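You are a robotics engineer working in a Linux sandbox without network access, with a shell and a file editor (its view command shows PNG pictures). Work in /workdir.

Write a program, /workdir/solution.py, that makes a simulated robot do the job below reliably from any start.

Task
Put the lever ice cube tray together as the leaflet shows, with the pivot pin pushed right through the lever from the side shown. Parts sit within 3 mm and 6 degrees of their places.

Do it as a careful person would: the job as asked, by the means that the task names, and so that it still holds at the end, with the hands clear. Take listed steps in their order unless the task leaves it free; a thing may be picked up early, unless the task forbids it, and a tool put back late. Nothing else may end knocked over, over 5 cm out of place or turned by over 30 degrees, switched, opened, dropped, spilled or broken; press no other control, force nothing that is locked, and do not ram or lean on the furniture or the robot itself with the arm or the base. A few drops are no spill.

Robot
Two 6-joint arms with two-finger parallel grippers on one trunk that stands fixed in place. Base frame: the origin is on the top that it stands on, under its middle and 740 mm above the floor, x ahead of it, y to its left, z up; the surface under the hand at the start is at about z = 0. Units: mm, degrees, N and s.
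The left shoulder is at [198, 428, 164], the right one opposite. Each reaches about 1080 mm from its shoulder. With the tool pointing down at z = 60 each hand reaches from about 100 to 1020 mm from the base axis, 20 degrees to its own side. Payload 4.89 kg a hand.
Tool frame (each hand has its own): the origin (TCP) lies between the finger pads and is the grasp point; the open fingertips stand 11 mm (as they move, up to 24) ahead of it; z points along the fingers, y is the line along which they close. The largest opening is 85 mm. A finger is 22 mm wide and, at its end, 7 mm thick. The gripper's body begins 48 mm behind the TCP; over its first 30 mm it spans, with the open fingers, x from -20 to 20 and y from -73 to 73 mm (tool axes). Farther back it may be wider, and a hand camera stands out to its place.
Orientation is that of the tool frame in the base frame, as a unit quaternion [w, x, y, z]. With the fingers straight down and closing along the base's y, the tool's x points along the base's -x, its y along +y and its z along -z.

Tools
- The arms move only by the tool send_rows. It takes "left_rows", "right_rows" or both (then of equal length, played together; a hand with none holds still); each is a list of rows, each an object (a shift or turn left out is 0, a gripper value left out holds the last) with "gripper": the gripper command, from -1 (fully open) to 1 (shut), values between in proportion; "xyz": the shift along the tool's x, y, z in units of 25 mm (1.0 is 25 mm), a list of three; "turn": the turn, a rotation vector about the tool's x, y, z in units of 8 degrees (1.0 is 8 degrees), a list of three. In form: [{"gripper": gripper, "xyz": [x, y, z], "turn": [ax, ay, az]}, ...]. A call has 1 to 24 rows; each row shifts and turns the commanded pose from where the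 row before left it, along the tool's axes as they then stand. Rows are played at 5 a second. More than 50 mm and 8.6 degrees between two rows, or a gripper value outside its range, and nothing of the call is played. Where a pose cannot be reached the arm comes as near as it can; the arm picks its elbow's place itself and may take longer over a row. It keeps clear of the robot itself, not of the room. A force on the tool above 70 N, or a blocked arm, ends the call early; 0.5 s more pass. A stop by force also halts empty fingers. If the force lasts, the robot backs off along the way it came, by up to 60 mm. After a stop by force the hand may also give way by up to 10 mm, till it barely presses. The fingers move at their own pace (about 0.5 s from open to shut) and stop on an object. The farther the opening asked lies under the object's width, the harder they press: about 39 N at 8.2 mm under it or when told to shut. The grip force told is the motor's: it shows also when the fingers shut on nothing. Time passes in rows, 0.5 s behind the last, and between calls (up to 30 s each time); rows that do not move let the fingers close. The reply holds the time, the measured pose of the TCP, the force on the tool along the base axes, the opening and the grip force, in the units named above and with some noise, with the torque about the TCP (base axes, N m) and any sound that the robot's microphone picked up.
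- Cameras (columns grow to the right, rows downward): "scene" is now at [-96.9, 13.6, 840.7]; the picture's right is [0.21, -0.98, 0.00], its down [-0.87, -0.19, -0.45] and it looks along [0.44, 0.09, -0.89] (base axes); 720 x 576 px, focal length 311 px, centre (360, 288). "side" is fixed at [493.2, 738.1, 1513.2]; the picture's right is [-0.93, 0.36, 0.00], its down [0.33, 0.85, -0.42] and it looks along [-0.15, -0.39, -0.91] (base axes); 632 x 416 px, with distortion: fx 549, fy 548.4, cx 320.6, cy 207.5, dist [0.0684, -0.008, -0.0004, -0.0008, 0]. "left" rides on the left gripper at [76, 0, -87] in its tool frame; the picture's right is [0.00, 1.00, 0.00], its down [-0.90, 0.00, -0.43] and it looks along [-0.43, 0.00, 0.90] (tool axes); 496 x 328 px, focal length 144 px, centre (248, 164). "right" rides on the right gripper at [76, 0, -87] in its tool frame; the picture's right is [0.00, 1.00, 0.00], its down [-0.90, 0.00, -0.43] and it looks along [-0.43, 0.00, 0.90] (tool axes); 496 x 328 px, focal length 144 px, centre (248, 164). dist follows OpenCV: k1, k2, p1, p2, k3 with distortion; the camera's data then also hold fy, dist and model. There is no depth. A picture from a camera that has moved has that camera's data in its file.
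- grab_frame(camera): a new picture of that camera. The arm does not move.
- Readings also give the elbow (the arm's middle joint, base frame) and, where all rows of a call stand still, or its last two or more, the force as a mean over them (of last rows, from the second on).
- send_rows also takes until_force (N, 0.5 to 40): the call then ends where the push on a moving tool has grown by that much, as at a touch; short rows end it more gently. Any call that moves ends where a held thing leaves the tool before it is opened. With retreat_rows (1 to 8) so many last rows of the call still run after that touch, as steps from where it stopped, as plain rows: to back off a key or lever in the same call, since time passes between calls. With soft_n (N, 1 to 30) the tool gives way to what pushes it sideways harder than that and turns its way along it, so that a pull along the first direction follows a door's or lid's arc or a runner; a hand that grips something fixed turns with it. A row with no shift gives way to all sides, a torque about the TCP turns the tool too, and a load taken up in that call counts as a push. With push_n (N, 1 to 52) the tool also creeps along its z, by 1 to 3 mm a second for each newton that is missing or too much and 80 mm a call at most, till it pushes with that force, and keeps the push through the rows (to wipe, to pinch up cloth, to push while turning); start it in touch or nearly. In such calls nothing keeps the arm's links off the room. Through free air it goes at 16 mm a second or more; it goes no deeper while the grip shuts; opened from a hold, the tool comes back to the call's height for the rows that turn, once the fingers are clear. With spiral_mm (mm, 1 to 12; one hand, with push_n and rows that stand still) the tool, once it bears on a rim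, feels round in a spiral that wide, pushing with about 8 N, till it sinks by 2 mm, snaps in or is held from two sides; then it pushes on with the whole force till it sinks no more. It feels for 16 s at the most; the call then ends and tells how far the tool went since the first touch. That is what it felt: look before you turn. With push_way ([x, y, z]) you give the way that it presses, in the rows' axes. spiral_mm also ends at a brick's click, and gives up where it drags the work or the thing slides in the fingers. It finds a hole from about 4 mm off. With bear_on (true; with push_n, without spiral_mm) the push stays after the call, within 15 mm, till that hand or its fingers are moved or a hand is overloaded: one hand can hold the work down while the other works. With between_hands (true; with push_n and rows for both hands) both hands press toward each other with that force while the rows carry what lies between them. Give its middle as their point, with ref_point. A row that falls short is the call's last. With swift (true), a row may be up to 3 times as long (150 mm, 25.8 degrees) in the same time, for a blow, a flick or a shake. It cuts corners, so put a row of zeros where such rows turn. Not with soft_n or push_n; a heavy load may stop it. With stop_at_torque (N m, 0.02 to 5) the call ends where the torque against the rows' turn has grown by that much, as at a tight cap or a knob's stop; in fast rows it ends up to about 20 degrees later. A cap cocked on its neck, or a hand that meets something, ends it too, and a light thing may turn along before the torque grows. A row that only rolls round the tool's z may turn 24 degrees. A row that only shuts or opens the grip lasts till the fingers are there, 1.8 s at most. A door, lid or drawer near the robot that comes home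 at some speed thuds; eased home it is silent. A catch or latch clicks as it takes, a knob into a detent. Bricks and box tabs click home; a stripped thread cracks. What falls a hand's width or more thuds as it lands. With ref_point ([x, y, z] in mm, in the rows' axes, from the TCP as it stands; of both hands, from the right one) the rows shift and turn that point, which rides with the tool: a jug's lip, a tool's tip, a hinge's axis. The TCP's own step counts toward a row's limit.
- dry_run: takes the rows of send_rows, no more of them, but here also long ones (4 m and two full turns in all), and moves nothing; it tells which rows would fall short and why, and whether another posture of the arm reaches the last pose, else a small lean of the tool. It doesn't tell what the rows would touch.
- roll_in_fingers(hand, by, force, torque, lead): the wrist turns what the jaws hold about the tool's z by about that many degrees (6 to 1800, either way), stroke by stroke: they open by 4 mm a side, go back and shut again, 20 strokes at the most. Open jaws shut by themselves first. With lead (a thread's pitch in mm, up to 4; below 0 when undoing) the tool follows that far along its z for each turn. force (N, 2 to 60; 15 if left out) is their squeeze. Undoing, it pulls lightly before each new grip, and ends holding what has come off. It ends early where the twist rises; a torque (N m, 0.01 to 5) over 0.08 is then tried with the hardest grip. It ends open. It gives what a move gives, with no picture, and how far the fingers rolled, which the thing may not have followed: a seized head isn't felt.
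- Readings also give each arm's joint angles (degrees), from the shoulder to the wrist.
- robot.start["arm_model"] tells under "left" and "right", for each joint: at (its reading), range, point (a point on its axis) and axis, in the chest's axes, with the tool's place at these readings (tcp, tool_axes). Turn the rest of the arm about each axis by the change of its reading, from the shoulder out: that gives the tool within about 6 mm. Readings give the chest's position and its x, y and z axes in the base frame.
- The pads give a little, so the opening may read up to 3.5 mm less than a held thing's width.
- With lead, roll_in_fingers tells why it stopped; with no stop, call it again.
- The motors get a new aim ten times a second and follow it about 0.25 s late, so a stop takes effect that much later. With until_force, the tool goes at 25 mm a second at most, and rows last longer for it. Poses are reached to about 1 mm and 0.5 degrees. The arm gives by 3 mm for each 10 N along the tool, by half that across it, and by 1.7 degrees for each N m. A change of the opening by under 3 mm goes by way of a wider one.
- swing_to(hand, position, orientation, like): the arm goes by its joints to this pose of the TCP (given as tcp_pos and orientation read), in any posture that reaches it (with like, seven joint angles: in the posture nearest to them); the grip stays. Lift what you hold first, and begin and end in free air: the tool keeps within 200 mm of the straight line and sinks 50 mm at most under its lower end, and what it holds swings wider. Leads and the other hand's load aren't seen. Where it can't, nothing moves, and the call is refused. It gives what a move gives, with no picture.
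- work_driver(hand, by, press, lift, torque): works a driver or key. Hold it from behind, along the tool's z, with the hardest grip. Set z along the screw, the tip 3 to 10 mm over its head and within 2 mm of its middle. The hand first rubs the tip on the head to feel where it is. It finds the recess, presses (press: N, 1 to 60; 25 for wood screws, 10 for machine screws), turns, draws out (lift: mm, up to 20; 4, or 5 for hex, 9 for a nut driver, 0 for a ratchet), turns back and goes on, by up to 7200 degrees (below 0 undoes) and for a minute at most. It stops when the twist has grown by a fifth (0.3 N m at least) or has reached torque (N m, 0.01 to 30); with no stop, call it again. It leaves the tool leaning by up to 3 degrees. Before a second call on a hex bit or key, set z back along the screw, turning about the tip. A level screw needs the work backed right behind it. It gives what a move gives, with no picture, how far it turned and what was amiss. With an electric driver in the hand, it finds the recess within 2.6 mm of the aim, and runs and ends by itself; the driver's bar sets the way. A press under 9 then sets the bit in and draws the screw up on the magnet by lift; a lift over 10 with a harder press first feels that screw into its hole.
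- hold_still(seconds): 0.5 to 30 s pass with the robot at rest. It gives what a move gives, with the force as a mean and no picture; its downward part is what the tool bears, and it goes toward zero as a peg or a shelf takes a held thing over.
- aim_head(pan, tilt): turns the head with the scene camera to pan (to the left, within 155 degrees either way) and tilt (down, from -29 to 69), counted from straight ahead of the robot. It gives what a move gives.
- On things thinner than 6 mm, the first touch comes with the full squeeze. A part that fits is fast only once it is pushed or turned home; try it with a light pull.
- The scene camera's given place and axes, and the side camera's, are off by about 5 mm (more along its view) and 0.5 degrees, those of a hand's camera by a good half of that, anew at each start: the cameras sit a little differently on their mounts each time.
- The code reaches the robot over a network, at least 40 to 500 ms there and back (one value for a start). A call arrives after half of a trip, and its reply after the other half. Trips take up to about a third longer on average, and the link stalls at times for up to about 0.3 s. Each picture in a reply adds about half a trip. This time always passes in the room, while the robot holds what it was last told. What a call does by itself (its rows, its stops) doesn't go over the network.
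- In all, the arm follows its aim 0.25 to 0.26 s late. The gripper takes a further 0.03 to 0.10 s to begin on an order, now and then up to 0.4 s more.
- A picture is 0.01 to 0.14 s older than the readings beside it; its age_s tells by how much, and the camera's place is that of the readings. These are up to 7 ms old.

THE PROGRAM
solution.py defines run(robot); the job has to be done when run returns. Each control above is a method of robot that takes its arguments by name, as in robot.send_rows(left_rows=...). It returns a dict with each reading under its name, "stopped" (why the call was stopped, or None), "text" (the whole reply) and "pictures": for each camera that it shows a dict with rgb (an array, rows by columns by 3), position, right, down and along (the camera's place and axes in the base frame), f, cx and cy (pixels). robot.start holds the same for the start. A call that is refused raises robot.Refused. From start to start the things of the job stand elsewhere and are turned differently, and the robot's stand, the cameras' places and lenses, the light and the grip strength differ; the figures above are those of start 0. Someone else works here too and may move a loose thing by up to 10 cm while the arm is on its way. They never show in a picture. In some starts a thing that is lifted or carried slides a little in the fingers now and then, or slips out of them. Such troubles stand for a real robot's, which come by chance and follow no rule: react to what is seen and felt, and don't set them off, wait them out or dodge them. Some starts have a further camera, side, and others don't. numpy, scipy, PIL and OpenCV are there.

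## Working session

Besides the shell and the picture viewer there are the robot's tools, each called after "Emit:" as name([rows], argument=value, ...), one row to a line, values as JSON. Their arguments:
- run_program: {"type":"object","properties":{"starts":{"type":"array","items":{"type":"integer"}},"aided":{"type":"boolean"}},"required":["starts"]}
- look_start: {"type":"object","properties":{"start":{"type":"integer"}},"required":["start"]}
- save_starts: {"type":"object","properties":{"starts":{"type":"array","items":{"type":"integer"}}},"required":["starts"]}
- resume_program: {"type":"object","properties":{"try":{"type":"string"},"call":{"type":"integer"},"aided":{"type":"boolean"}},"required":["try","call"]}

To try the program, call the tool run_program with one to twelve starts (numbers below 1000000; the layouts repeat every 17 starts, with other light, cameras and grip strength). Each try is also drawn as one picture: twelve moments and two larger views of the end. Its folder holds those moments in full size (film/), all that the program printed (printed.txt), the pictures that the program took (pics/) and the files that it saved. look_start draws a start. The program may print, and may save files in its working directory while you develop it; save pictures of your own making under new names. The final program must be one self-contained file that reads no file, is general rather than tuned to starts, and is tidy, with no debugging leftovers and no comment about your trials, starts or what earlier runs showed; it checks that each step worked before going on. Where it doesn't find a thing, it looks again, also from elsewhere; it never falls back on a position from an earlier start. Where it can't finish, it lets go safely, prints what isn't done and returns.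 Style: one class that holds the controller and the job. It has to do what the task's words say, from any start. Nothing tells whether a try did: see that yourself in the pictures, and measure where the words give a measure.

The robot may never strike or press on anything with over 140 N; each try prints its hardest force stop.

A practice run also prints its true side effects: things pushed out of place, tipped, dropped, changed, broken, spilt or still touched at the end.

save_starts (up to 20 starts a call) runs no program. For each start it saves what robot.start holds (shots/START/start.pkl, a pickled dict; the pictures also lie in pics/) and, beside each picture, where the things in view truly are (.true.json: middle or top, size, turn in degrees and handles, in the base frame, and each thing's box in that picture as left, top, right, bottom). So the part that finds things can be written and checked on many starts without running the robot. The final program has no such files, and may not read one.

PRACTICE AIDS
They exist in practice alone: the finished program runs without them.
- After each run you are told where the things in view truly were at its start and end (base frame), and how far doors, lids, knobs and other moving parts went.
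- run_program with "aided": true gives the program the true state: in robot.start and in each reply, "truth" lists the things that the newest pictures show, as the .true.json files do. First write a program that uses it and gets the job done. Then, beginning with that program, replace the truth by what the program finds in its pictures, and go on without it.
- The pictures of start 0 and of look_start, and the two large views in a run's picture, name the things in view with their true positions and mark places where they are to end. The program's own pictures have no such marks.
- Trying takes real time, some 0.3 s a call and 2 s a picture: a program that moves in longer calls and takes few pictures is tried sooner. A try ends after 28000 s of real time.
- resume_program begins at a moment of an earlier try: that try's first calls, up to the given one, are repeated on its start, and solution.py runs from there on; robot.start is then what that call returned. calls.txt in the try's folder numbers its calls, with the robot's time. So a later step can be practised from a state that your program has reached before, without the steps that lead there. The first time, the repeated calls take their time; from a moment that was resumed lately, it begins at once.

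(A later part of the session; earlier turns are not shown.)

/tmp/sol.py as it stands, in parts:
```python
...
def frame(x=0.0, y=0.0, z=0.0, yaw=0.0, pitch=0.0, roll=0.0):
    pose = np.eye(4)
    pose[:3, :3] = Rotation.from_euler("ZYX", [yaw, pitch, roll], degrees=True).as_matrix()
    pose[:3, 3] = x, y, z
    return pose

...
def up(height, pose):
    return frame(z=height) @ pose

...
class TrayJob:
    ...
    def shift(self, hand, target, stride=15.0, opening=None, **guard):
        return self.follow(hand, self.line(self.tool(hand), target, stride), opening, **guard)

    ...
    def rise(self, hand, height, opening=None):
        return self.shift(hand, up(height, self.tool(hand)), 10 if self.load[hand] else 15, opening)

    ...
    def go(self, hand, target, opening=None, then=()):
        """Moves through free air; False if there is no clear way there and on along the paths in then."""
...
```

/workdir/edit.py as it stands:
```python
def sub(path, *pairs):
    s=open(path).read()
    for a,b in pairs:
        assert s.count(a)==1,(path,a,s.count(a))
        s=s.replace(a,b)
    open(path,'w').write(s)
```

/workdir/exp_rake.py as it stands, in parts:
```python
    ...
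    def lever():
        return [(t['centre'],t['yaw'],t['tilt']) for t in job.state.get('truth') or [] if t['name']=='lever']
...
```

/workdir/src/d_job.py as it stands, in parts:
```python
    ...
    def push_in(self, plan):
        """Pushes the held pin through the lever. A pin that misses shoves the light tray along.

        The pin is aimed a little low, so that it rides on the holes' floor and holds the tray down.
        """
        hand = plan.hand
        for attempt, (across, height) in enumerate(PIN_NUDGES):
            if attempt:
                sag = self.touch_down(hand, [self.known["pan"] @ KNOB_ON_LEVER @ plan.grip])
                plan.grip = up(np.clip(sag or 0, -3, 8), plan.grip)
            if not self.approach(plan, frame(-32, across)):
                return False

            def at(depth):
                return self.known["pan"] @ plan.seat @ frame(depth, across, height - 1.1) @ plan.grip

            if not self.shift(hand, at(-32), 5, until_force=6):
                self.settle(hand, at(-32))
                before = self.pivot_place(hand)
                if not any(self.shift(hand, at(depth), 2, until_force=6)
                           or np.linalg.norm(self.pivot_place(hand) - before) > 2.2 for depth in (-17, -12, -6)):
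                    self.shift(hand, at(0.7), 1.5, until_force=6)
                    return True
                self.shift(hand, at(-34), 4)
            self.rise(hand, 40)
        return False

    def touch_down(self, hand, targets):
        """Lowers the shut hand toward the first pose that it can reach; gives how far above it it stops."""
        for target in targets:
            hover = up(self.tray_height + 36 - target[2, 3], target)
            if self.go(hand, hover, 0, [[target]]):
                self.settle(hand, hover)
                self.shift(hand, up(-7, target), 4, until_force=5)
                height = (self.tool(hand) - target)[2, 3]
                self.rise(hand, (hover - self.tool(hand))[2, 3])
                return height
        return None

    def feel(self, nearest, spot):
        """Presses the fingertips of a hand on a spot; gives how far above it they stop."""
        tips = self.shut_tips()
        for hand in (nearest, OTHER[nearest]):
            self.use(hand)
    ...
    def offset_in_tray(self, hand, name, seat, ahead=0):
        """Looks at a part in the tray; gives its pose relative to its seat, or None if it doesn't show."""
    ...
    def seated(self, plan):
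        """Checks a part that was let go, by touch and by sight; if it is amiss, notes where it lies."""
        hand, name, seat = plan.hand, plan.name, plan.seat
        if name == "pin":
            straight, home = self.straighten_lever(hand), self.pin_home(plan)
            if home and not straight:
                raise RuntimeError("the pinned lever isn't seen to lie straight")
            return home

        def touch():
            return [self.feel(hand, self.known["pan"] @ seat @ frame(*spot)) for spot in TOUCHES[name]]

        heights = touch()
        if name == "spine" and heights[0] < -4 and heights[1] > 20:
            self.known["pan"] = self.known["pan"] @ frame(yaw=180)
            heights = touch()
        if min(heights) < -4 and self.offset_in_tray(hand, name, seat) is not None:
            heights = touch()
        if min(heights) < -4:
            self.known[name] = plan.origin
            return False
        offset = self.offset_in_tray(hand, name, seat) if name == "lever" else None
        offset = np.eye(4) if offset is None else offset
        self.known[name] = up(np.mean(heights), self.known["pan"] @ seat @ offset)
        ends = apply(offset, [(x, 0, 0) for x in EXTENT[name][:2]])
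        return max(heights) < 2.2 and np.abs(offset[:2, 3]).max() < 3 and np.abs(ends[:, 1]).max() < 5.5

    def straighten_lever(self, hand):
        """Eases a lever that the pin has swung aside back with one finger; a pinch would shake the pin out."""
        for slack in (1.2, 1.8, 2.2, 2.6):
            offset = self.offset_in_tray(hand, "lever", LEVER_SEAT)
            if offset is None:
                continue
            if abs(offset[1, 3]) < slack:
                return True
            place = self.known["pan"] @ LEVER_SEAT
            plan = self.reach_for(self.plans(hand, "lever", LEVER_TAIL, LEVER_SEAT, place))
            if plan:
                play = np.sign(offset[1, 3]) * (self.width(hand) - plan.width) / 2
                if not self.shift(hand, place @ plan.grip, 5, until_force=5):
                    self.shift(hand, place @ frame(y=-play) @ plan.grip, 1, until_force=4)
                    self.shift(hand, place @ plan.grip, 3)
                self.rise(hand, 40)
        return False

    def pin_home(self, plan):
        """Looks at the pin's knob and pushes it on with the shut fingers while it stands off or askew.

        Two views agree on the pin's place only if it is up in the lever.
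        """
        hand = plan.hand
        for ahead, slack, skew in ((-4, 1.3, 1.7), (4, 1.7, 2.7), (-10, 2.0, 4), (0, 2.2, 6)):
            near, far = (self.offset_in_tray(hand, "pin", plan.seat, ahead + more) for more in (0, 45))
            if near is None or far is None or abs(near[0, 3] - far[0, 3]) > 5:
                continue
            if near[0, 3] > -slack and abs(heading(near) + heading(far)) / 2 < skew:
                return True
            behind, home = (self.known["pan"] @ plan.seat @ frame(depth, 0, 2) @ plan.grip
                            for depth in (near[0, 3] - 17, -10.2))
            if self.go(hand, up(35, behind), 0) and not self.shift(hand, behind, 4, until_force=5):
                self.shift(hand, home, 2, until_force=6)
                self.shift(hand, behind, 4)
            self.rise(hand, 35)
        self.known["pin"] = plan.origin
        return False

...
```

```bash
cd /workdir && cat src/b_motion.py; cat chk.py; cat build.sh; cat edit.py
```

```text
class TrayJob:
    """Finds the parts with the hand cameras, fits them one by one, and checks each by touch or sight."""

    def __init__(self, robot):
        self.robot = robot
        self.state = dict(robot.start)
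        chest = np.array(self.state["chest position"], float)
        self.base = {hand: chest + self.state["arm_model"][hand]["point"][0] for hand in HANDS}
        self.mount = {hand: CAMERA for hand in HANDS}
        self.calibrated = set()
        self.load = {hand: None for hand in HANDS}                    # the plan for the part that a hand holds
        self.trail = {hand: [] for hand in HANDS}                     # the poses that a hand has set out from
        self.known = {}                                               # the poses of things, as last seen
        self.perch = {"spine": frame(z=STAND_FLOOR)}                  # where the next plate sits in its stand
        self.contents = {"pan": set(), "divider stand": {STOCK}}      # boxes round what a thing carries
        self.leads = {name: self.places(name) for name in HANDLING}   # where to look next for a part
        self.tray_height = EXTENT["pan"][5]
        self.knocks = 0

    # ------------------------------------------------------------------ readings and moves

    def call(self, control, **arguments):
        reply = getattr(self.robot, control)(**arguments)
        self.state.update(reply)
        return reply

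    def tool(self, hand):
        w, x, y, z = self.state[hand + "_orientation"]
        pose = frame(*self.state[hand + "_tcp_pos"])
        pose[:3, :3] = Rotation.from_quat([x, y, z, w]).as_matrix()
        return pose

    def width(self, hand):
        return self.state[hand + "_width"]

    @staticmethod
    def tip_reach(width):
        """How far the fingertips stand ahead of the TCP at an opening."""
        return np.sqrt(57.15 ** 2 - (width / 2 - 6.2) ** 2) - 33.0

    def shut_tips(self):
        """The pose of the shut hand that points down on the origin with its fingertips."""
        return DOWN @ frame(z=-self.tip_reach(0))

    @staticmethod
    def rows_between(start, poses):
        rows = []
        for pose in poses:
            step = inverse(start) @ pose
            turn = Rotation.from_matrix(step[:3, :3]).as_rotvec(degrees=True)
            rows.append({"xyz": (step[:3, 3] / 25).tolist(), "turn": (turn / 8).tolist()})
            start = pose
        return rows

    @staticmethod
    def line(start, end, stride):
        """Evenly spaced poses on the straight way to end."""
        distance, angle = gap(start, end)
        count = int(max(1, np.ceil(distance / stride), np.ceil(angle / 7)))
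        turn = Rotation.from_matrix(start[:3, :3].T @ end[:3, :3]).as_rotvec()
        poses = []
        for share in np.arange(1, count + 1) / count:
            pose = start + (end - start) * share
            pose[:3, :3] = start[:3, :3] @ Rotation.from_rotvec(turn * share).as_matrix()
            poses.append(pose)
        return poses

    def follow(self, hand, poses, opening=None, **guard):
        """Plays a path; gives the reason if it was stopped on the way."""
        rows = self.rows_between(self.tool(hand), poses)
        if opening is not None:
            rows[0]["gripper"] = 1 - opening / 42.5
        if not guard:
            rows.append({})
        for first in range(0, len(rows), 24):
            reply = self.call("send_rows", **{hand + "_rows": rows[first:first + 24]}, **guard)
            if reply["stopped"]:
                return reply["stopped"]
        return None

    def shift(self, hand, target, stride=15.0, opening=None, **guard):
        return self.follow(hand, self.line(self.tool(hand), target, stride), opening, **guard)

    def settle(self, hand, target):
        """Works off in small steps what the arm has left of a quick move through free air."""
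        for attempt in range(3):
            distance, angle = gap(self.tool(hand), target)
            if attempt and distance < 1.1 and angle < 0.6 or self.shift(hand, target, 0.1 + distance / 2.5):
                break

    def rise(self, hand, height, opening=None):
        return self.shift(hand, up(height, self.tool(hand)), 10 if self.load[hand] else 15, opening)

    def set_opening(self, hand, opening):
        self.call("send_rows", **{hand + "_rows": [{"gripper": 1 - opening / 42.5}]})

    # ------------------------------------------------------------------ reach and clearance

    def posture(self, hand, pose):
        """The arm's joints and links for a tool pose, or None where it is out of reach."""
        mirror = np.array([1.0, -SIDE[hand], 1.0])
        along, across = pose[:3, 2] * mirror, -pose[:3, 0] * mirror
        wrist = (pose[:3, 3] - self.base[hand]) * mirror - TOOL_LENGTH * along
        radius = np.hypot(*wrist[:2])
        if radius < WRIST_OFFSET + 15:
            return None
        swing = np.arctan2(wrist[1], wrist[0]) - np.arcsin(WRIST_OFFSET / radius)
        ahead = np.array([np.cos(swing), np.sin(swing), 0])
        aside = np.array([-ahead[1], ahead[0], 0])
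        if abs(along @ aside) > 0.95:
            return None
        link = np.cross(along, aside)
        link /= np.linalg.norm(link)
        knuckle = wrist - WRIST_LINK * link
        span = np.hypot(knuckle @ ahead, knuckle[2])
        roll = np.degrees(np.arctan2(np.cross(link, across) @ along, link @ across))
        if not 120 < span < 810:
            return None
        lift = np.arctan2(knuckle @ ahead, knuckle[2]) - np.arccos(
            (span ** 2 + UPPER_ARM ** 2 - FOREARM ** 2) / (2 * span * UPPER_ARM))
        elbow = UPPER_ARM * (np.sin(lift) * ahead + [0, 0, np.cos(lift)])
        links = np.array([[0, 0, -120], [0, 0, 0], 150 * aside, elbow + 138 * aside,
                          knuckle - WRIST_OFFSET * aside, knuckle, wrist])
        return SimpleNamespace(roll=roll, links=links * mirror + self.base[hand],
                               room=min(span - 155, 805 - span, 2 * (174 - abs(roll))))

    def hand_boxes(self, width):
        """Boxes round the fingers, their links, the palm and the camera, in the tool frame."""
        tip, inner = self.tip_reach(width), width / 2
        boxes = [(-38, 38, -45, 45, -150, -62), (-20, 20, -25, 25, -62, -47),
                 (55, 95, -17, 17, -115, -72), (-80, 0, -22, 22, -165, -110)]
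        for x, near, far, back, front in ((11, inner, inner + 8, tip - 8, tip),
                                          (11, inner, inner + 14, tip - 38, tip - 8),
                                          (19, inner + 2, inner + 27, tip - 56, tip - 38),
                                          (19, 12, min(73, inner + 39), tip - 72, tip - 56),
                                          (19, 12, max(62, inner + 31), -90, tip - 72)):
            boxes += [(-x, x, near, far, back, front), (-x, x, -far, -near, back, front)]
        return boxes

    def obstacles(self, skip=()):
        """Each known solid as its name, the way into its frame and its box."""
        return [("room", np.eye(4), box) for box in (*TRUNK, BACK_WALL)] + [
            (name, inverse(pose), box) for name, pose in self.known.items() if name not in skip
            for box in (EXTENT[name], *self.contents.get(name, ()))]

    @staticmethod
    def link_distance(points, links):
        """How near some points come to an arm's base, shoulder and upper arm."""
        room = np.inf
        for start, end, radius in zip(links, links[1:], (72, 64, 58)):
            share = np.clip((points - start) @ (end - start) / np.sum((end - start) ** 2), 0, 1)
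            room = min(room, np.linalg.norm(points - start - share[:, None] * (end - start), axis=1).min() - radius)
        return room

    def clearance(self, hand, poses, width, load=None, skip=(), beside=()):
        """Yields the room that hand, wrist and load have at each pose; below zero if blocked.

        The things in skip don't count, and those in beside don't count for the fingers.
        """
        body = np.vstack([lattice(box, 20) for box in self.hand_boxes(width)])
        points = body
        if load:
            points = np.vstack([body, apply(inverse(load.grip), lattice(EXTENT[load.name], 15))])
            skip = (*skip, load.name)
        bulk = (points[:, 2] < -46) | (np.arange(len(points)) >= len(body))
        solids = self.obstacles(skip)
        neighbour = self.posture(OTHER[hand], self.parking(OTHER[hand])[0]).links
        for pose in poses:
            arm = self.posture(hand, pose)
            if arm is None:
                yield -np.inf
                continue
            at, wrist = apply(pose, points), arm.links[4:]
            room = min(arm.room, at[bulk, 2].min(), wrist[:, 2].min() - 60, self.link_distance(wrist, neighbour) - 60,
                       self.link_distance(at, neighbour), self.link_distance(at, arm.links) + 8)
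            for name, to_box, box in solids:
                room = min(room, box_distance(apply(to_box, at[bulk] if name in beside else at), box).min(),
                           box_distance(apply(to_box, wrist), box).min() - 60)
            if load:
                room = min(room, self.link_distance(at[len(body):], arm.links))
            yield room

    def polar(self, hand, pose):
        """A tool pose as bearing and distance from the arm's base, height, twist and two leans."""
        offset = pose[:2, 3] - self.base[hand][:2]
        bearing, radius = bearing_of(offset), np.hypot(*offset)
        yaw, bank, lean = Rotation.from_matrix((pose @ DOWN)[:3, :3]).as_euler("ZXY", degrees=True)
        slant = np.degrees(np.arcsin(min(1, WRIST_OFFSET / radius)))
        arm = self.posture(hand, pose)
        rolled = SIDE[hand] * ((arm.roll if arm else 0) + slant)
        return np.array([bearing, radius, pose[2, 3], rolled + wrap(yaw - bearing - rolled), bank, lean])

    def arc(self, hand, first, last, stride):
        """Evenly spaced poses on the way between two polar poses."""
        change = last - first
        length = np.linalg.norm([np.radians(change[0]) * max(first[1], last[1]), change[1], change[2]])
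        turn = np.hypot(abs(change[0] + change[3]) + abs(change[4]), change[5])
        count = int(max(1, np.ceil(length / stride), np.ceil(turn / 7.5)))
        bearing, radius, z, twist, bank, lean = np.linspace(first, last, count + 1)[1:].T
        poses = np.tile(np.eye(4), (count, 1, 1))
        poses[:, :3, :3] = Rotation.from_euler("ZXY", np.c_[bearing + twist, bank, lean], degrees=True).as_matrix()
        poses[:, :3, 3] = np.c_[radius * np.cos(np.radians(bearing)), radius * np.sin(np.radians(bearing)), z]
        poses[:, :2, 3] += self.base[hand][:2]
        return list(poses @ DOWN)

    def clear_routes(self, hand, start, end, width, load):
        """Yields ways by up to two via poses that keep clear of all that is known, the shortest first."""
        at_start, at_end = self.clearance(hand, [start, end], width, load)
        if at_end < 3:
            return
        first, last = self.polar(hand, start), self.polar(hand, end)
        top = max(first[2], last[2])
        nodes = [first, last]
        heights = None, top, top + 45, 350
        for swing, radius, z, turn in product((0, 0.35, 0.65, 1), (None, 310, 420), heights, (0, 0.5, 1)):
            via = first + (last - first) * [swing, swing, swing, turn, turn, turn]
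            via[1:3] = radius or via[1], z or via[2]
            nodes.append(via)
        nodes = np.array(nodes)
        lengths = np.linalg.norm((nodes[:, None] - nodes) * [7, 1, 1, 1.2, 3, 3], axis=-1)
        lengths += 30 * (lengths > 0)
        order = np.argsort((lengths[0][:, None] + lengths + lengths[1]).ravel(), kind="stable")
        checked = {}

        def free(a, b, margin):
            if a != b and (a, b, margin) not in checked:
                poses = self.arc(hand, nodes[a], nodes[b], 16)[::-1]
                poses = poses[::4] + poses[2::4] + poses[1::2]
                places = np.array(poses)[:, :3, 3]
                needed = np.minimum(at_start - 2 + 0.4 * np.linalg.norm(places - start[:3, 3], axis=1),
                                    at_end - 2 + 0.4 * np.linalg.norm(places - end[:3, 3], axis=1))
                rooms = self.clearance(hand, poses, width, load)
                checked[a, b, margin] = all(room >= min(need, margin) for room, need in zip(rooms, needed))
            return a == b or checked[a, b, margin]

        for margin, budget in ((16, 260), (7, 420)):
            used = set()
            for a, b in zip(*np.divmod(order, len(nodes))):
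                if len(checked) > budget:
                    break
                stops = list(dict.fromkeys((0, a, b, 1)))
                if a == 1 or b == 0 or used & set(stops[1:-1] or [0]):
                    continue
                if free(0, a, margin) and free(b, 1, margin) and free(a, b, margin):
                    used |= {n for via in stops[1:-1] or [0] for n in np.flatnonzero(lengths[via] < 110)}
                    yield [pose for ends in zip(stops, stops[1:])
                           for pose in self.arc(hand, *nodes[list(ends)], 28.0 if load else 40.0)]

    def in_reach(self, hand, *legs):
        """Asks the robot whether the arm can follow some paths without meeting its own body."""
        spare, total = 24 - len(legs), sum(len(leg) for leg in legs)
        poses = []
        for leg in legs:
            count = min(len(leg), 1 + spare * len(leg) // total)
            poses += [leg[len(leg) * (index + 1) // count - 1] for index in range(count)]
        try:
            reply = self.robot.dry_run(**{hand + "_rows": self.rows_between(self.tool(hand), poses)})
        except self.robot.Refused:
            return False
        return "fall short" not in reply["text"]

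    def go(self, hand, target, opening=None, then=()):
        """Moves through free air; False if there is no clear way there and on along the paths in then."""
        width = max(self.width(hand), opening or 0)
        for path in islice(self.clear_routes(hand, self.tool(hand), target, width, self.load[hand]), 4):
            if self.in_reach(hand, path, *then):
                self.trail[hand].append(self.tool(hand))
                stopped = self.follow(hand, path, opening)
                if stopped:
                    self.rise(hand, 20)
                    self.knocks += "left the tool" not in stopped
                    if self.knocks > 2:
                        raise RuntimeError(f"the {hand} arm meets something that it hasn't seen")
                return not stopped and gap(self.tool(hand), target)[0] < 8
        return False

    @staticmethod
    def parking(hand):
        return [frame(260, SIDE[hand] * 790, 320, SIDE[hand] * yaw) @ DOWN for yaw in (60, 150, -30)]

    def park(self, hand):
        """Takes a hand out to its own side, clear of the other arm; if need be, by the way that it came."""
        for retreat in (self.tool(hand), up(60, self.tool(hand)), *self.trail[hand][:-9:-1]):
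            if gap(self.tool(hand), retreat)[0] < 5 or self.go(hand, retreat):
                for spot in self.parking(hand):
                    if gap(self.tool(hand), spot)[0] < 20 or self.go(hand, spot):
                        return
        raise RuntimeError(f"the {hand} hand finds no clear way aside")
import numpy as np
D={
130:((194,-127,-72),(193,-127,108),[(168,-46),(178,-78),(189,-110),(199,-143),(210,-175),(221,-207)],(193,-126,-72),(188,-112,108),(165,-23,107)),
131:((223,3,-89),(224,3,-89),[(225,-82),(225,-48),(224,-14),(223,20),(222,54),(222,88)],(223,3,-88),(223,-13,-88),(222,-105,-90)),
132:((252,-11,60),(251,-11,-120),[(209,-84),(226,-55),(243,-25),(259,4),(276,34),(293,64)],(251,-10,-119),(243,-24,-119),(195,-103,-119)),
133:((249,17,-99),(250,17,-99),[(235,-67),(241,-33),(246,0),(251,34),(257,67),(262,101)],(249,18,-99),(244,2,-97),(228,-88,-100)),
134:((195,62,8),(195,63,8),[(279,75),(246,70),(212,65),(179,60),(145,55),(112,50)],(195,63,8),(211,66,9),(303,75,8)),
135:((280,-62,-169),(279,-62,11),[(363,-45),(329,-52),(296,-59),(263,-66),(229,-72),(196,-79)],(278,-62,12),(294,-58,12),(385,-45,11)),
136:((278,109,66),(279,109,-114),[(244,31),(258,62),(272,94),(285,125),(299,156),(312,187)],(278,109,-114),(270,95,-112),(231,12,-115)),
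137:((232,39,-49),(231,39,131),[(175,104),(198,78),(221,52),(243,27),(265,1),(288,-25)],(231,39,-49),(221,51,132),(163,123,130)),
138:((218,-10,6),(218,-10,6),[(302,-1),(268,-5),(235,-8),(201,-12),(167,-16),(133,-19)],(217,-10,6),(233,-9,7),(325,-3,6)),
139:((376,-15,-169),(375,-14,11),[(459,2),(426,-5),(392,-12),(359,-18),(326,-24),(292,-31)],(375,-15,12),(390,-12,12),(481,3,11)),
140:((245,-34,108),(245,-33,-72),[(271,-115),(261,-82),(250,-50),(239,-18),(229,15),(218,47)],(244,-33,-72),(251,-48,-72),(276,-137,-72)),
141:((203,-99,29),(203,-98,29),[(277,-57),(247,-74),(218,-90),(188,-107),(158,-123),(128,-140)],(202,-98,30),(217,-92,31),(299,-49,29)),
}
np.set_printoptions(precision=1,suppress=True)
for k,(pan,sp,dv,ra,le,pi) in D.items():
    dv=np.array(dv,float); u=np.linalg.svd(dv-dv.mean(0))[2][0]
    a=np.radians(sp[2]); u*=np.sign(u@[np.cos(a),np.sin(a)]); R=np.array([u,[-u[1],u[0]]])
    f=lambda p:R@(np.array(p[:2],float)-pan[:2])
    d=np.array([f(p) for p in dv]); d[:,0]-=[85,51,17,-17,-51,-85]
    print(k,'spine',f(sp),'div max',np.abs(d).max().round(1),'rail',f(ra),'lever',f(le)-[15.5,0],le[2]-sp[2],'pin',f(pi)-[107.5,0],pi[2]-sp[2])
#!/bin/sh
cd /workdir; ( cat src/a_head.py; echo; echo; cat src/b_motion.py src/c_vision.py; echo; cat src/d_job.py src/z_$1.py ) | cat -s > /tmp/sol.py
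python - <<'P'
import re
s=open('/tmp/sol.py').read()
s=re.sub(r'\n\n(def |class |# The robot\.)',r'\n\n\n\1',s)
open('/workdir/solution.py','w').write(s)
P
python -m py_compile solution.py && wc -l solution.py
def sub(path, *pairs):
    s=open(path).read()
    for a,b in pairs:
        assert s.count(a)==1,(path,a,s.count(a))
        s=s.replace(a,b)
    open(path,'w').write(s)
```

```bash
cd /workdir && python3 - <<'P'
from edit import sub
sub('src/d_job.py',
('''            straight, home = self.straighten_lever(hand), self.pin_home(plan)
''','''            straight, home = self.straighten_lever(plan), self.pin_home(plan)
'''),
('''    def straighten_lever(self, hand):
        """Eases a lever that the pin has swung aside back with one finger; a pinch would shake the pin out."""
        for slack in (1.2, 1.8, 2.2, 2.6):
''','''    def straighten_lever(self, pinning):
        """Eases a lever that the pin has swung aside back with one finger; a pinch would shake the pin out."""
        hand = pinning.hand
        for slack in (2.2, 2.4, 2.6, 2.8):
'''),
('''                self.rise(hand, 40)
        return False

    def pin_home(self, plan):
        """Looks at the pin's knob and pushes it on with the shut fingers while it stands off or askew.

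        Two views agree on the pin's place only if it is up in the lever.
        """
        hand = plan.hand
''','''                self.rise(hand, 40)
                self.press_pin(pinning, -3)
        return False

    def press_pin(self, plan, depth):
        """Pushes on the pin's knob with the shut fingers, which brings it home and sets it square."""
        hand = plan.hand
        behind, home = (self.known["pan"] @ plan.seat @ frame(x, 0, 2) @ plan.grip for x in (depth - 17, -9.7))
        if self.go(hand, up(35, behind), 0) and not self.shift(hand, behind, 4, until_force=5):
            self.shift(hand, home, 2, until_force=6)
            self.shift(hand, behind, 4)
        self.rise(hand, 35)

    def pin_home(self, plan):
        """Looks at the pin's knob and presses it while it stands off or askew.

        Two views agree on the pin's place only if it is up in the lever.
        """
'''),
('''            near, far = (self.offset_in_tray(hand, "pin", plan.seat, ahead + more) for more in (0, 45))
''','''            near, far = (self.offset_in_tray(plan.hand, "pin", plan.seat, ahead + more) for more in (0, 45))
'''),
('''            behind, home = (self.known["pan"] @ plan.seat @ frame(depth, 0, 2) @ plan.grip
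                            for depth in (near[0, 3] - 17, -10.2))
            if self.go(hand, up(35, behind), 0) and not self.shift(hand, behind, 4, until_force=5):
                self.shift(hand, home, 2, until_force=6)
                self.shift(hand, behind, 4)
            self.rise(hand, 35)
''','''            self.press_pin(plan, near[0, 3])
'''))
P
cat src/z_debug.py; grep -n "" runs/034_start161/log.txt | sed -n 1,140p | cut -c1-220
```

```text
DROPS = {}
DOUBTS = False

def run(robot):
    import pickle, sys, functools, traceback, time
    np.set_printoptions(precision=1, suppress=True, linewidth=200)
    NAMES = {'ice cube pan': 'pan', 'slotted spine': 'spine', 'link rail': 'rail', 'pivot pin': 'pin'}
    job = TrayJob(robot)
    snaps, log, stack, last = [], [], [], {'truth': None}
    out = sys.stdout
    sys.stdout = open('log.txt', 'w')

    def true_pose(t):
        n = NAMES.get(t['name'], t['name']); x, y, _ = t['centre']; T = frame(x, y, t['foot_top_z'][0], t['yaw'])
        if n == 'divider': T = T @ frame(yaw=90)
        if n == 'pin': T = T @ frame(yaw=90) @ frame(-4)
        if n == 'leaflet': T = T @ frame(yaw=90) @ frame(-96) @ frame(yaw=180, pitch=65)
        return n, T

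    def versus(name, P):
        C = [(true_pose(t)[1], t) for t in last['truth'] or [] if true_pose(t)[0] == name]
        if not C or P is None: return ''
        T, t = min(C, key=lambda c: np.linalg.norm((c[0] - P)[:2, 3])); d = inverse(T) @ P
        return f"err {d[:3, 3]} {wrap(heading(P) - heading(T), 360 if name in ('spine', 'lever', 'pin') else 180):.1f} tilt {t['tilt']}"

    def say(*a): print(f"{job.state['t']:4.0f}", ' ' * len(stack), *a, flush=True)

    def wrapper(name, report):
        inner = getattr(job, name)

        def outer(*a, **k):
            stack.append(name)
            try: r = inner(*a, **k)
            finally: stack.pop()
            text = report(r, *a, **k)
            if text: say(name, text)
            return r
        setattr(job, name, outer)

    plain = job.call

    def call(control, **k):
        r = plain(control, **k)
        if r.get('truth') is not None and control == 'grab_frame': last['truth'] = r['truth']
        log.append(dict(control=control, args=k, tag='/'.join(stack), reply={a: b for a, b in r.items() if a != 'pictures'}))
        if control == 'grab_frame':
            h = k['camera']; L = job.load[h]
            snaps.append(dict(tag='/'.join(stack), hand=h, pic=r['pictures'][h], tool=job.tool(h), width=job.width(h), t=job.state['t'],
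                              truth=r.get('truth'), mount=job.mount[h], known=dict(job.known), load=L and (L.name, L.grip)))
            if L and r.get('truth'):
                E = job.tool(h) @ inverse(L.grip); x = EXTENT[L.name]
                c = apply(E, [(x[0] + x[1]) / 2, 0, x[5] / 2])
                C = [t for t in r['truth'] if true_pose(t)[0] == L.name]
                if C:
                    t = min(C, key=lambda t: np.linalg.norm(t['centre'] - c)); d = (t['centre'] - c) @ E[:3, :3]
                    if np.abs(d).max() > 1.5: say('INHAND', L.name, d, 'tilt', t['tilt'])
        elif (r['stopped'] and 'changed' not in r['stopped']) or r.get('sound'):
            say('STOP', '/'.join(stack), r['stopped'], r.get('sound'))
        return r
    job.call = call

    rng = np.random.default_rng(int(robot.start['pictures']['scene']['rgb'].sum()))
    CHANCE = DROPS
    chances = {n: list(c) for n, c in CHANCE.items()}
    real_pick = job.pick

    def pick(plan):
        ok = real_pick(plan)
        c = chances.get(plan.name)
        if ok and c and rng.random() < c.pop(0):
            h = plan.hand
            d = rng.normal(size=2) * rng.choice([1, 3, 8]); turn = rng.normal(size=2) * 2
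            job.shift(h, frame(*d, rng.uniform(-12, 10)) @ job.tool(h) @ frame(yaw=turn[0], roll=turn[1]))
            job.load[h] = None
            job.set_opening(h, plan.opening)
            r = job.call('send_rows', **{h + '_rows': [{}] * 5})
            say('TESTDROP', plan.name, d, [(t['centre'], t['yaw'], t['tilt']) for t in r.get('truth') or [] if true_pose(t)[0] == plan.name and (t['tilt'] > 4 or plan.name != 'divider')])
            return False
        return ok
    job.pick = pick

    doubts = {}
    if DOUBTS:
        doubts = {'spine': [[], [], ['off', 'off']][rng.integers(3)],
                  'divider': [[], ['ok'] * int(rng.integers(6)) + ['off', 'off']][rng.integers(2)],
                  'rail': [[], ['off', 'off'], ['lost']][rng.integers(3)],
                  'lever': [['off', 'off', 'off'], ['off', 'off', 'off'], ['lost']][rng.integers(3)]}
        say('DOUBTS', doubts)
    real_seated = job.seated

    def seated(plan):
        ok = real_seated(plan)
        d = doubts.get(plan.name)
        if ok and d:
            kind = d.pop(0)
            say('TESTDOUBT', plan.name, kind)
            if kind == 'lost': job.known[plan.name] = plan.origin
            return kind == 'ok'
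        return ok
    job.seated = seated
    wrapper('carry_back', lambda r, p: f'{p.name} {r}')

    def placed(r, plan):
        text = f'{plan.name} {r}'
        return text

    def inhand(r, plan):
        s = job.state; h = plan.hand
        d = inverse(job.known['pan'] @ plan.seat @ plan.grip) @ job.tool(h)
        return f"{plan.name} {r} off {d[:3, 3]} F {np.array(s[h + '_ft_force']) @ job.tool(h)[:3, :3]} w {job.width(h)}"

    wrapper('search', lambda r, n, v, near=None: f'{n} {r[1]:.2f} {versus(n, r[0])}' if near is None or r[1] < FOUND[n] else '')
    wrapper('align', lambda r, n, *a, **k: f'{n} {r[1]:.2f} {versus(n, r[0])} #{len(snaps) - 1}')
    wrapper('fit', lambda r, n, *a, **k: f'cal {r[1]:.2f} {len(a[1])} {versus(n, r[0])}' if k.get('calibrate') else '')
    wrapper('go', lambda r, h, T, *a, **k: '' if r else f'FAIL {h} {T[:3, 3]} {heading(T):.0f}')
    wrapper('locate', lambda r, h, n, y: '' if r else f'{n} {r}')
    wrapper('seek', lambda r, n, *a: str(n))
    wrapper('pick', lambda r, p: f'{p.hand} {p.name} {r} grip {p.grip[:3, 3]} x {p.grip[:3, 0]} w {job.width(p.hand)}')
    wrapper('approach', lambda r, p, o: f'{r} {o[:2, 3]}' if not r or o[:2, 3].any() else '')
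    wrapper('lower_in', inhand); wrapper('push_in', inhand)
    wrapper('pivot_place', lambda r, h: str(r))
    wrapper('touch_down', lambda r, *a: 'None' if r is None else f'{r:.1f}')
    wrapper('offset_in_tray', lambda r, h, n, *s: f'{n} {None if r is None else (r[:2, 3], round(heading(r), 1))}')
    wrapper('seated', placed); wrapper('put_back', placed)
    wrapper('lay_aside', lambda r, h, n, *a: f'{h} {n} {r} {job.known[n][:3, 3]}')
    wrapper('locate_fallen', lambda r, h, n: f'{n} {r} {job.known[n][:3, 3]} x {job.known[n][:3, 0] * 10} z {job.known[n][:3, 2] * 10} ' + str([(t['centre'], t['yaw'], t['tilt']) for t in last['truth'] or [] if true_pose(t)[0] == n and t['tilt'] > 10]))
    wrapper('fit_outline', lambda r, *a: f'{r[1]:.2f} #{len(snaps) - 1}')
    wrapper('reach_for', lambda r, p: 'None' if r is None else f'{r.hand} {r.name} {r.grip[:3, 3]} x {r.grip[:3, 0]}' if r.name == 'lever' else '')
    for n in ('inspect', 'park', 'use', 'release', 'take', 'settle'): wrapper(n, lambda *a, **k: '')
    try:
        job.run()
    except Exception:
        print(traceback.format_exc())
    finally:
        r = robot.grab_frame(camera='scene')
        T = {true_pose(t)[0]: t for t in r.get('truth') or []}
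        if 'pan' in T:
            P = job.known['pan']; c = np.array(T['pan']['centre'])
            say('END', [(n, ((t['centre'] - c) @ P[:3, :3]).round(1).tolist(), round(wrap(t['yaw'] - T['pan']['yaw'], 180)), t['tilt']) for n, t in T.items() if n in ('spine', 'rail', 'lever', 'pin')])
        say('cpu', time.process_time())
        pickle.dump(snaps, open('snaps.pkl', 'wb')); pickle.dump(log, open('log.pkl', 'wb'))
        sys.stdout.close(); sys.stdout = out
        print([l for l in open('log.txt') if l.startswith(('The tray', 'Not done', 'Traceback'))])
1:  37   search leaflet 0.60 err [ 1.5 -4.9  3.3] -1.4 tilt 0
2:  37   search pan 0.90 err [0.8 1.5 0. ] 0.1 tilt 0
3:  37   search spine stand 0.83 err [1.3 1.5 0. ] 0.5 tilt 0
4:  37   search divider stand 0.65 
5:  37   search rail 0.64 err [1.7 1.3 0. ] -0.2 tilt 0
6:  37   search lever 0.62 err [-0.8 -1.3  0. ] -0.2 tilt 0
7:  37   search pin 0.71 err [-0.  -0.1  0. ] 4.1 tilt 90
8:  37  seek ['leaflet', 'pan', 'spine stand', 'divider stand', 'rail', 'lever', 'pin']
9:  44     align pan 0.92 err [0.5 0.1 0. ] -0.3 tilt 0 #4
10:  70    fit cal 0.90 5 err [ 0.6 -0.7  0. ] -0.2 tilt 0
11:  76    align spine 0.87 err [0.3 0.4 0.3] 0.6 tilt 0 #10
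12:  91   pick right spine True grip [ 7.4 -0.  26.3] x [ 1. -0. -0.] w 2.3
13:  95      INHAND spine [  0.   -0.1 -11.3] tilt 0
14:  95     align pan 0.92 err [ 0.4 -0.9  0. ] -0.2 tilt 0 #11
15: 105  lower_in spine True off [ -0.3   1.8 -10.1] F [ 0.7 -0.4 -0.9] w 2.3
16: 120   touch_down 0.2
17: 132   touch_down -0.2
18: 132  seated spine True
19: 150     align pan 0.63 err [ 0.1 -0.8  0. ] 0.3 tilt 0 #12
20: 176    fit cal 0.88 5 err [0.1 0.2 0. ] -0.1 tilt 0
21: 181    align divider 0.95 err [-0.8  0.4  0.3] 0.1 tilt 0 #18
22: 192   pick left divider True grip [-0.6  0.  49.8] x [ 1. -0. -0.] w 2.3
23: 196       STOP lower_in/approach/locate/inspect/go stopped in row 9 (left hand): the held thing left the tool; the commanded pose is now the measured one None
24: 197      go FAIL left [340.5 -51.5 157.6] -4
25: 197    locate pan None
26: 197   approach False [0. 0.]
27: 197  lower_in divider False off [ -98.6    7.9 -111.5] F [-0.2  1.1 -0.1] w 0.1
28: 200    align divider 0.59 err [  0.3 -42.6   0.3] -0.0 tilt 0 #19
29: 200   locate divider False
30: 203    align divider 0.93 err [-0.6  0.1  0.3] -0.2 tilt 0 #20
31: 216   pick left divider True grip [ 1.8 -0.  50.6] x [ 1. -0. -0.] w 2.2
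32: 220     align pan 0.85 err [-0.1  0.3  0. ] -0.1 tilt 0 #21
33: 231  lower_in divider True off [ 0.  -0.7 -5.5] F [-0.7  0.2 -0.5] w 2.2
34: 242   touch_down -0.0
35: 242  seated divider True
36: 246    align divider 0.90 err [-0.3  0.1  0.3] -0.1 tilt 0 #22
37: 257   pick left divider True grip [ 0.6 -0.  51.6] x [ 1. -0. -0.] w 2.3
38: 262     align pan 0.92 err [ 0.3 -1.1  0. ] -0.1 tilt 0 #23
39: 272  lower_in divider True off [-0.3  0.2 -4.3] F [ 0.7  0.  -0. ] w 2.3
40: 283   touch_down 0.2
41: 283  seated divider True
42: 287    align divider 0.92 err [-0.6  0.8  0.3] -0.3 tilt 0 #24
43: 298   pick left divider True grip [-1.9  0.  51.6] x [ 1. -0. -0.] w 2.2
44: 303     align pan 0.91 err [ 0. -0.  0.] -0.1 tilt 0 #25
45: 314  lower_in divider True off [-0.8 -0.1 -4.4] F [-0.1  0.8 -1.6] w 2.2
46: 325   touch_down 0.1
47: 325  seated divider True
48: 329    align divider 0.93 err [0.2 0.1 0.3] -0.1 tilt 0 #26
49: 342   pick left divider True grip [ 0.6 -0.  51. ] x [ 1. -0. -0.] w 2.3
50: 347     align pan 0.91 err [-0.1 -0.2  0. ] -0.2 tilt 0 #27
51: 359  lower_in divider True off [-0.1 -0.1 -5. ] F [ 0.7 -0.2 -1.5] w 2.3
52: 370   touch_down -0.0
53: 370  seated divider True
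54: 376    align divider 0.93 err [0.  0.1 0.3] -0.1 tilt 0 #28
55: 387   pick left divider True grip [-0.6  0.  50.7] x [ 1. -0. -0.] w 2.3
56: 392     align pan 0.91 err [-0.5 -0.7  0. ] -0.1 tilt 0 #29
57: 403  lower_in divider True off [-0.8  1.2 -5.3] F [-0.8 -0.6 -0.8] w 2.3
58: 416   touch_down -0.3
59: 416  seated divider True
60: 432     fit_outline 0.79 #34
61: 432    locate_fallen divider True [380.8 133.    1.3] x [-9.7  2.5  0. ] z [-2.5 -9.7  0. ] [([375.0, 110.0, 1.0], 131.0, 90)]
62: 432    go FAIL left [368.7  86.8  42.6] 75
63: 449   pick left divider False grip [  0.  -30.5  48.4] x [-0.   0.7  0.7] w 42.7
64: 461     fit_outline 0.82 #38
65: 461    locate_fallen divider True [380.7 133.2   1.3] x [-9.7  2.6  0. ] z [-2.6 -9.7  0. ] [([375.0, 110.0, 1.0], 131.0, 90)]
66: 461    go FAIL left [368.5  87.   42.6] 75
67: 476   pick left divider False grip [  0.  -29.1  46.1] x [-0.   0.7  0.7] w 42.2
68: 488     fit_outline 0.84 #42
69: 488    locate_fallen divider True [380.6 133.1   1.3] x [-9.7  2.5  0. ] z [-2.5 -9.7  0. ] [([375.0, 110.0, 1.0], 131.0, 90)]
70: 488    go FAIL left [368.5  86.9  42.6] 75
71: 504   pick left divider False grip [  0.  -28.9  47.2] x [-0.   0.7  0.7] w 42.2
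72: 516     fit_outline 0.81 #46
73: 516    locate_fallen divider True [380.7 133.1   1.3] x [-9.7  2.6  0. ] z [-2.6 -9.7  0. ] [([375.0, 110.0, 1.0], 131.0, 90)]
74: 516    go FAIL left [368.4  87.   42.6] 75
75: 534   pick left divider False grip [  0.  -27.9  47. ] x [-0.   0.7  0.7] w 41.9
76: 546     fit_outline 0.83 #50
77: 546    locate_fallen divider True [380.7 133.2   1.3] x [-9.7  2.6  0. ] z [-2.6 -9.7  0. ] [([375.0, 110.0, 1.0], 131.0, 90)]
78: 546    go FAIL left [368.4  87.   42.6] 75
79: 560   pick left divider False grip [  0.  -26.8  47. ] x [-0.   0.7  0.7] w 41.9
80: 572     fit_outline 0.84 #54
81: 572    locate_fallen divider True [380.6 133.1   1.3] x [-9.7  2.5  0. ] z [-2.5 -9.7  0. ] [([375.0, 110.0, 1.0], 131.0, 90)]
82: 572    go FAIL left [368.6  86.9  42.6] 75
83: 587   pick left divider False grip [  0.  -26.7  47.5] x [-0.   0.7  0.7] w 42.6
84: 599     fit_outline 0.87 #58
85: 599    locate_fallen divider True [380.7 133.1   1.3] x [-9.7  2.5  0. ] z [-2.5 -9.7  0. ] [([375.0, 110.0, 1.0], 131.0, 90)]
86: 599    go FAIL left [368.6  87.   42.6] 75
87: 616   pick left divider True grip [  0.  -24.   46.2] x [-0.   0.7  0.7] w 18.1
88: 619     align pan 0.95 err [-0.5 -0.   0. ] -0.7 tilt 0 #59
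89: 632  lower_in divider True off [ 2.7 -0.7 -2.4] F [-0.4  0.   0. ] w 18.1
90: 652   touch_down -0.1
91: 652  seated divider True
92: 668    align rail 0.76 err [0.3 0.4 0. ] -0.1 tilt 0 #60
93: 679   pick right rail True grip [ 0.7  0.  17.2] x [-1.  0. -0.] w 29.6
94: 683     search pan 0.47 err [-0.5 -1.1  0. ] -0.5 tilt 0
95: 683     align pan 0.80 err [-0.5 -0.8  0. ] 0.6 tilt 0 #61
96: 692  lower_in rail True off [-0.7 -0.6 -0. ] F [ 0.7  0.6 -0.3] w 29.6
97: 705   touch_down -1.0
98: 705  seated rail True
99: 710    align lever 0.56 err [1.5 0.3 0. ] -0.2 tilt 0 #62
100: 715   reach_for right lever [ 0.2  0.  27. ] x [-1.   0.   0.2]
101: 720   pick right lever True grip [-1.2  0.  27. ] x [-1.   0.   0.2] w 22.0
102: 726     search pan 0.44 err [27.8  0.7  0. ] 0.5 tilt 0
103: 726     align pan 0.85 err [-0.4 -0.3  0. ] 0.7 tilt 0 #63
104: 729   approach True [-2.  -0.4]
105: 740     search pan 0.57 err [-48.   -0.8   0. ] 1.4 tilt 0
106: 740     align pan 0.86 err [-0.1 -0.5  0. ] 0.6 tilt 0 #64
107: 743   approach True [-4.5 -0.4]
108: 753      INHAND lever [-1.   0.1  2.1] tilt 15
109: 753     search pan 0.58 err [-47.7  -3.    0. ] 1.4 tilt 0
110: 753     align pan 0.83 err [ 0.1 -0.5  0. ] 0.6 tilt 0 #65
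111: 756   approach True [-2.   0.8]
112: 766  lower_in lever True off [-1.8  0.1 -1.1] F [0.6 0.1 0.3] w 22.0
113: 778   touch_down 0.1
114: 780    align pan 0.93 err [ 0.3 -0.5  0. ] 0.6 tilt 0 #66
115: 780    align lever 0.70 err [-1.  -0.8 -0. ] -0.1 tilt 0 #66
116: 780   offset_in_tray lever (array([-0.7, -0.2]), np.float64(0.3))
117: 780  seated lever True
118: 786    align pin 0.75 err [0. 0. 0.] 0.9 tilt 90 #67
119: 799   pick right pin True grip [-16.6   0.   24.8] x [-1.  0. -0.] w 15.6
120: 801     align pan 0.91 err [ 0.4 -0.6  0. ] 0.6 tilt 0 #68
121: 805   approach True [-32.   0.]
122: 811    align pan 0.69 err [-0.6 -0.5  0. ] 0.5 tilt 0 #69
123: 811   pivot_place [ 241.6 -155.9    0. ]
124: 814    align pan 0.77 err [-0.2 -0.5  0. ] 0.5 tilt 0 #70
125: 814   pivot_place [ 241.5 -156.3    0. ]
126: 816    align pan 0.78 err [-0.6 -0.6  0. ] 0.6 tilt 0 #71
127: 816   pivot_place [ 241.6 -156.     0. ]
128: 819    align pan 0.75 err [-0.5 -0.4  0. ] 0.6 tilt 0 #72
129: 819   pivot_place [ 241.8 -156.1    0. ]
130: 822  push_in pin True off [-0.3 -1.   0.6] F [-0.5  0.3 -0.3] w 15.2
131: 827    align pan 0.88 err [ 0.1 -0.3  0. ] 0.6 tilt 0 #73
132: 827    align lever 0.63 err [-0.1  0.4 -0. ] 0.5 tilt 0 #73
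133: 827   offset_in_tray lever (array([ 1.5, -0.1]), np.float64(0.9))
134: 830    align pan 0.83 err [ 0.3 -0.6  0. ] 0.6 tilt 0 #74
135: 830    align pin 0.66 err [ 0.1 -0.   2.5] 0.7 tilt 95 #74
136: 830   offset_in_tray pin (array([-0.2, -1.2]), np.float64(1.1))
137: 834    align pan 0.84 err [-0.1 -0.4  0. ] 0.7 tilt 0 #75
138: 834    align pin 0.48 err [ 0.7 -0.1  2.5] 0.0 tilt 95 #75
139: 834   offset_in_tray pin (array([-0. , -1.6]), np.float64(0.4))
140: 834  seated pin True
```

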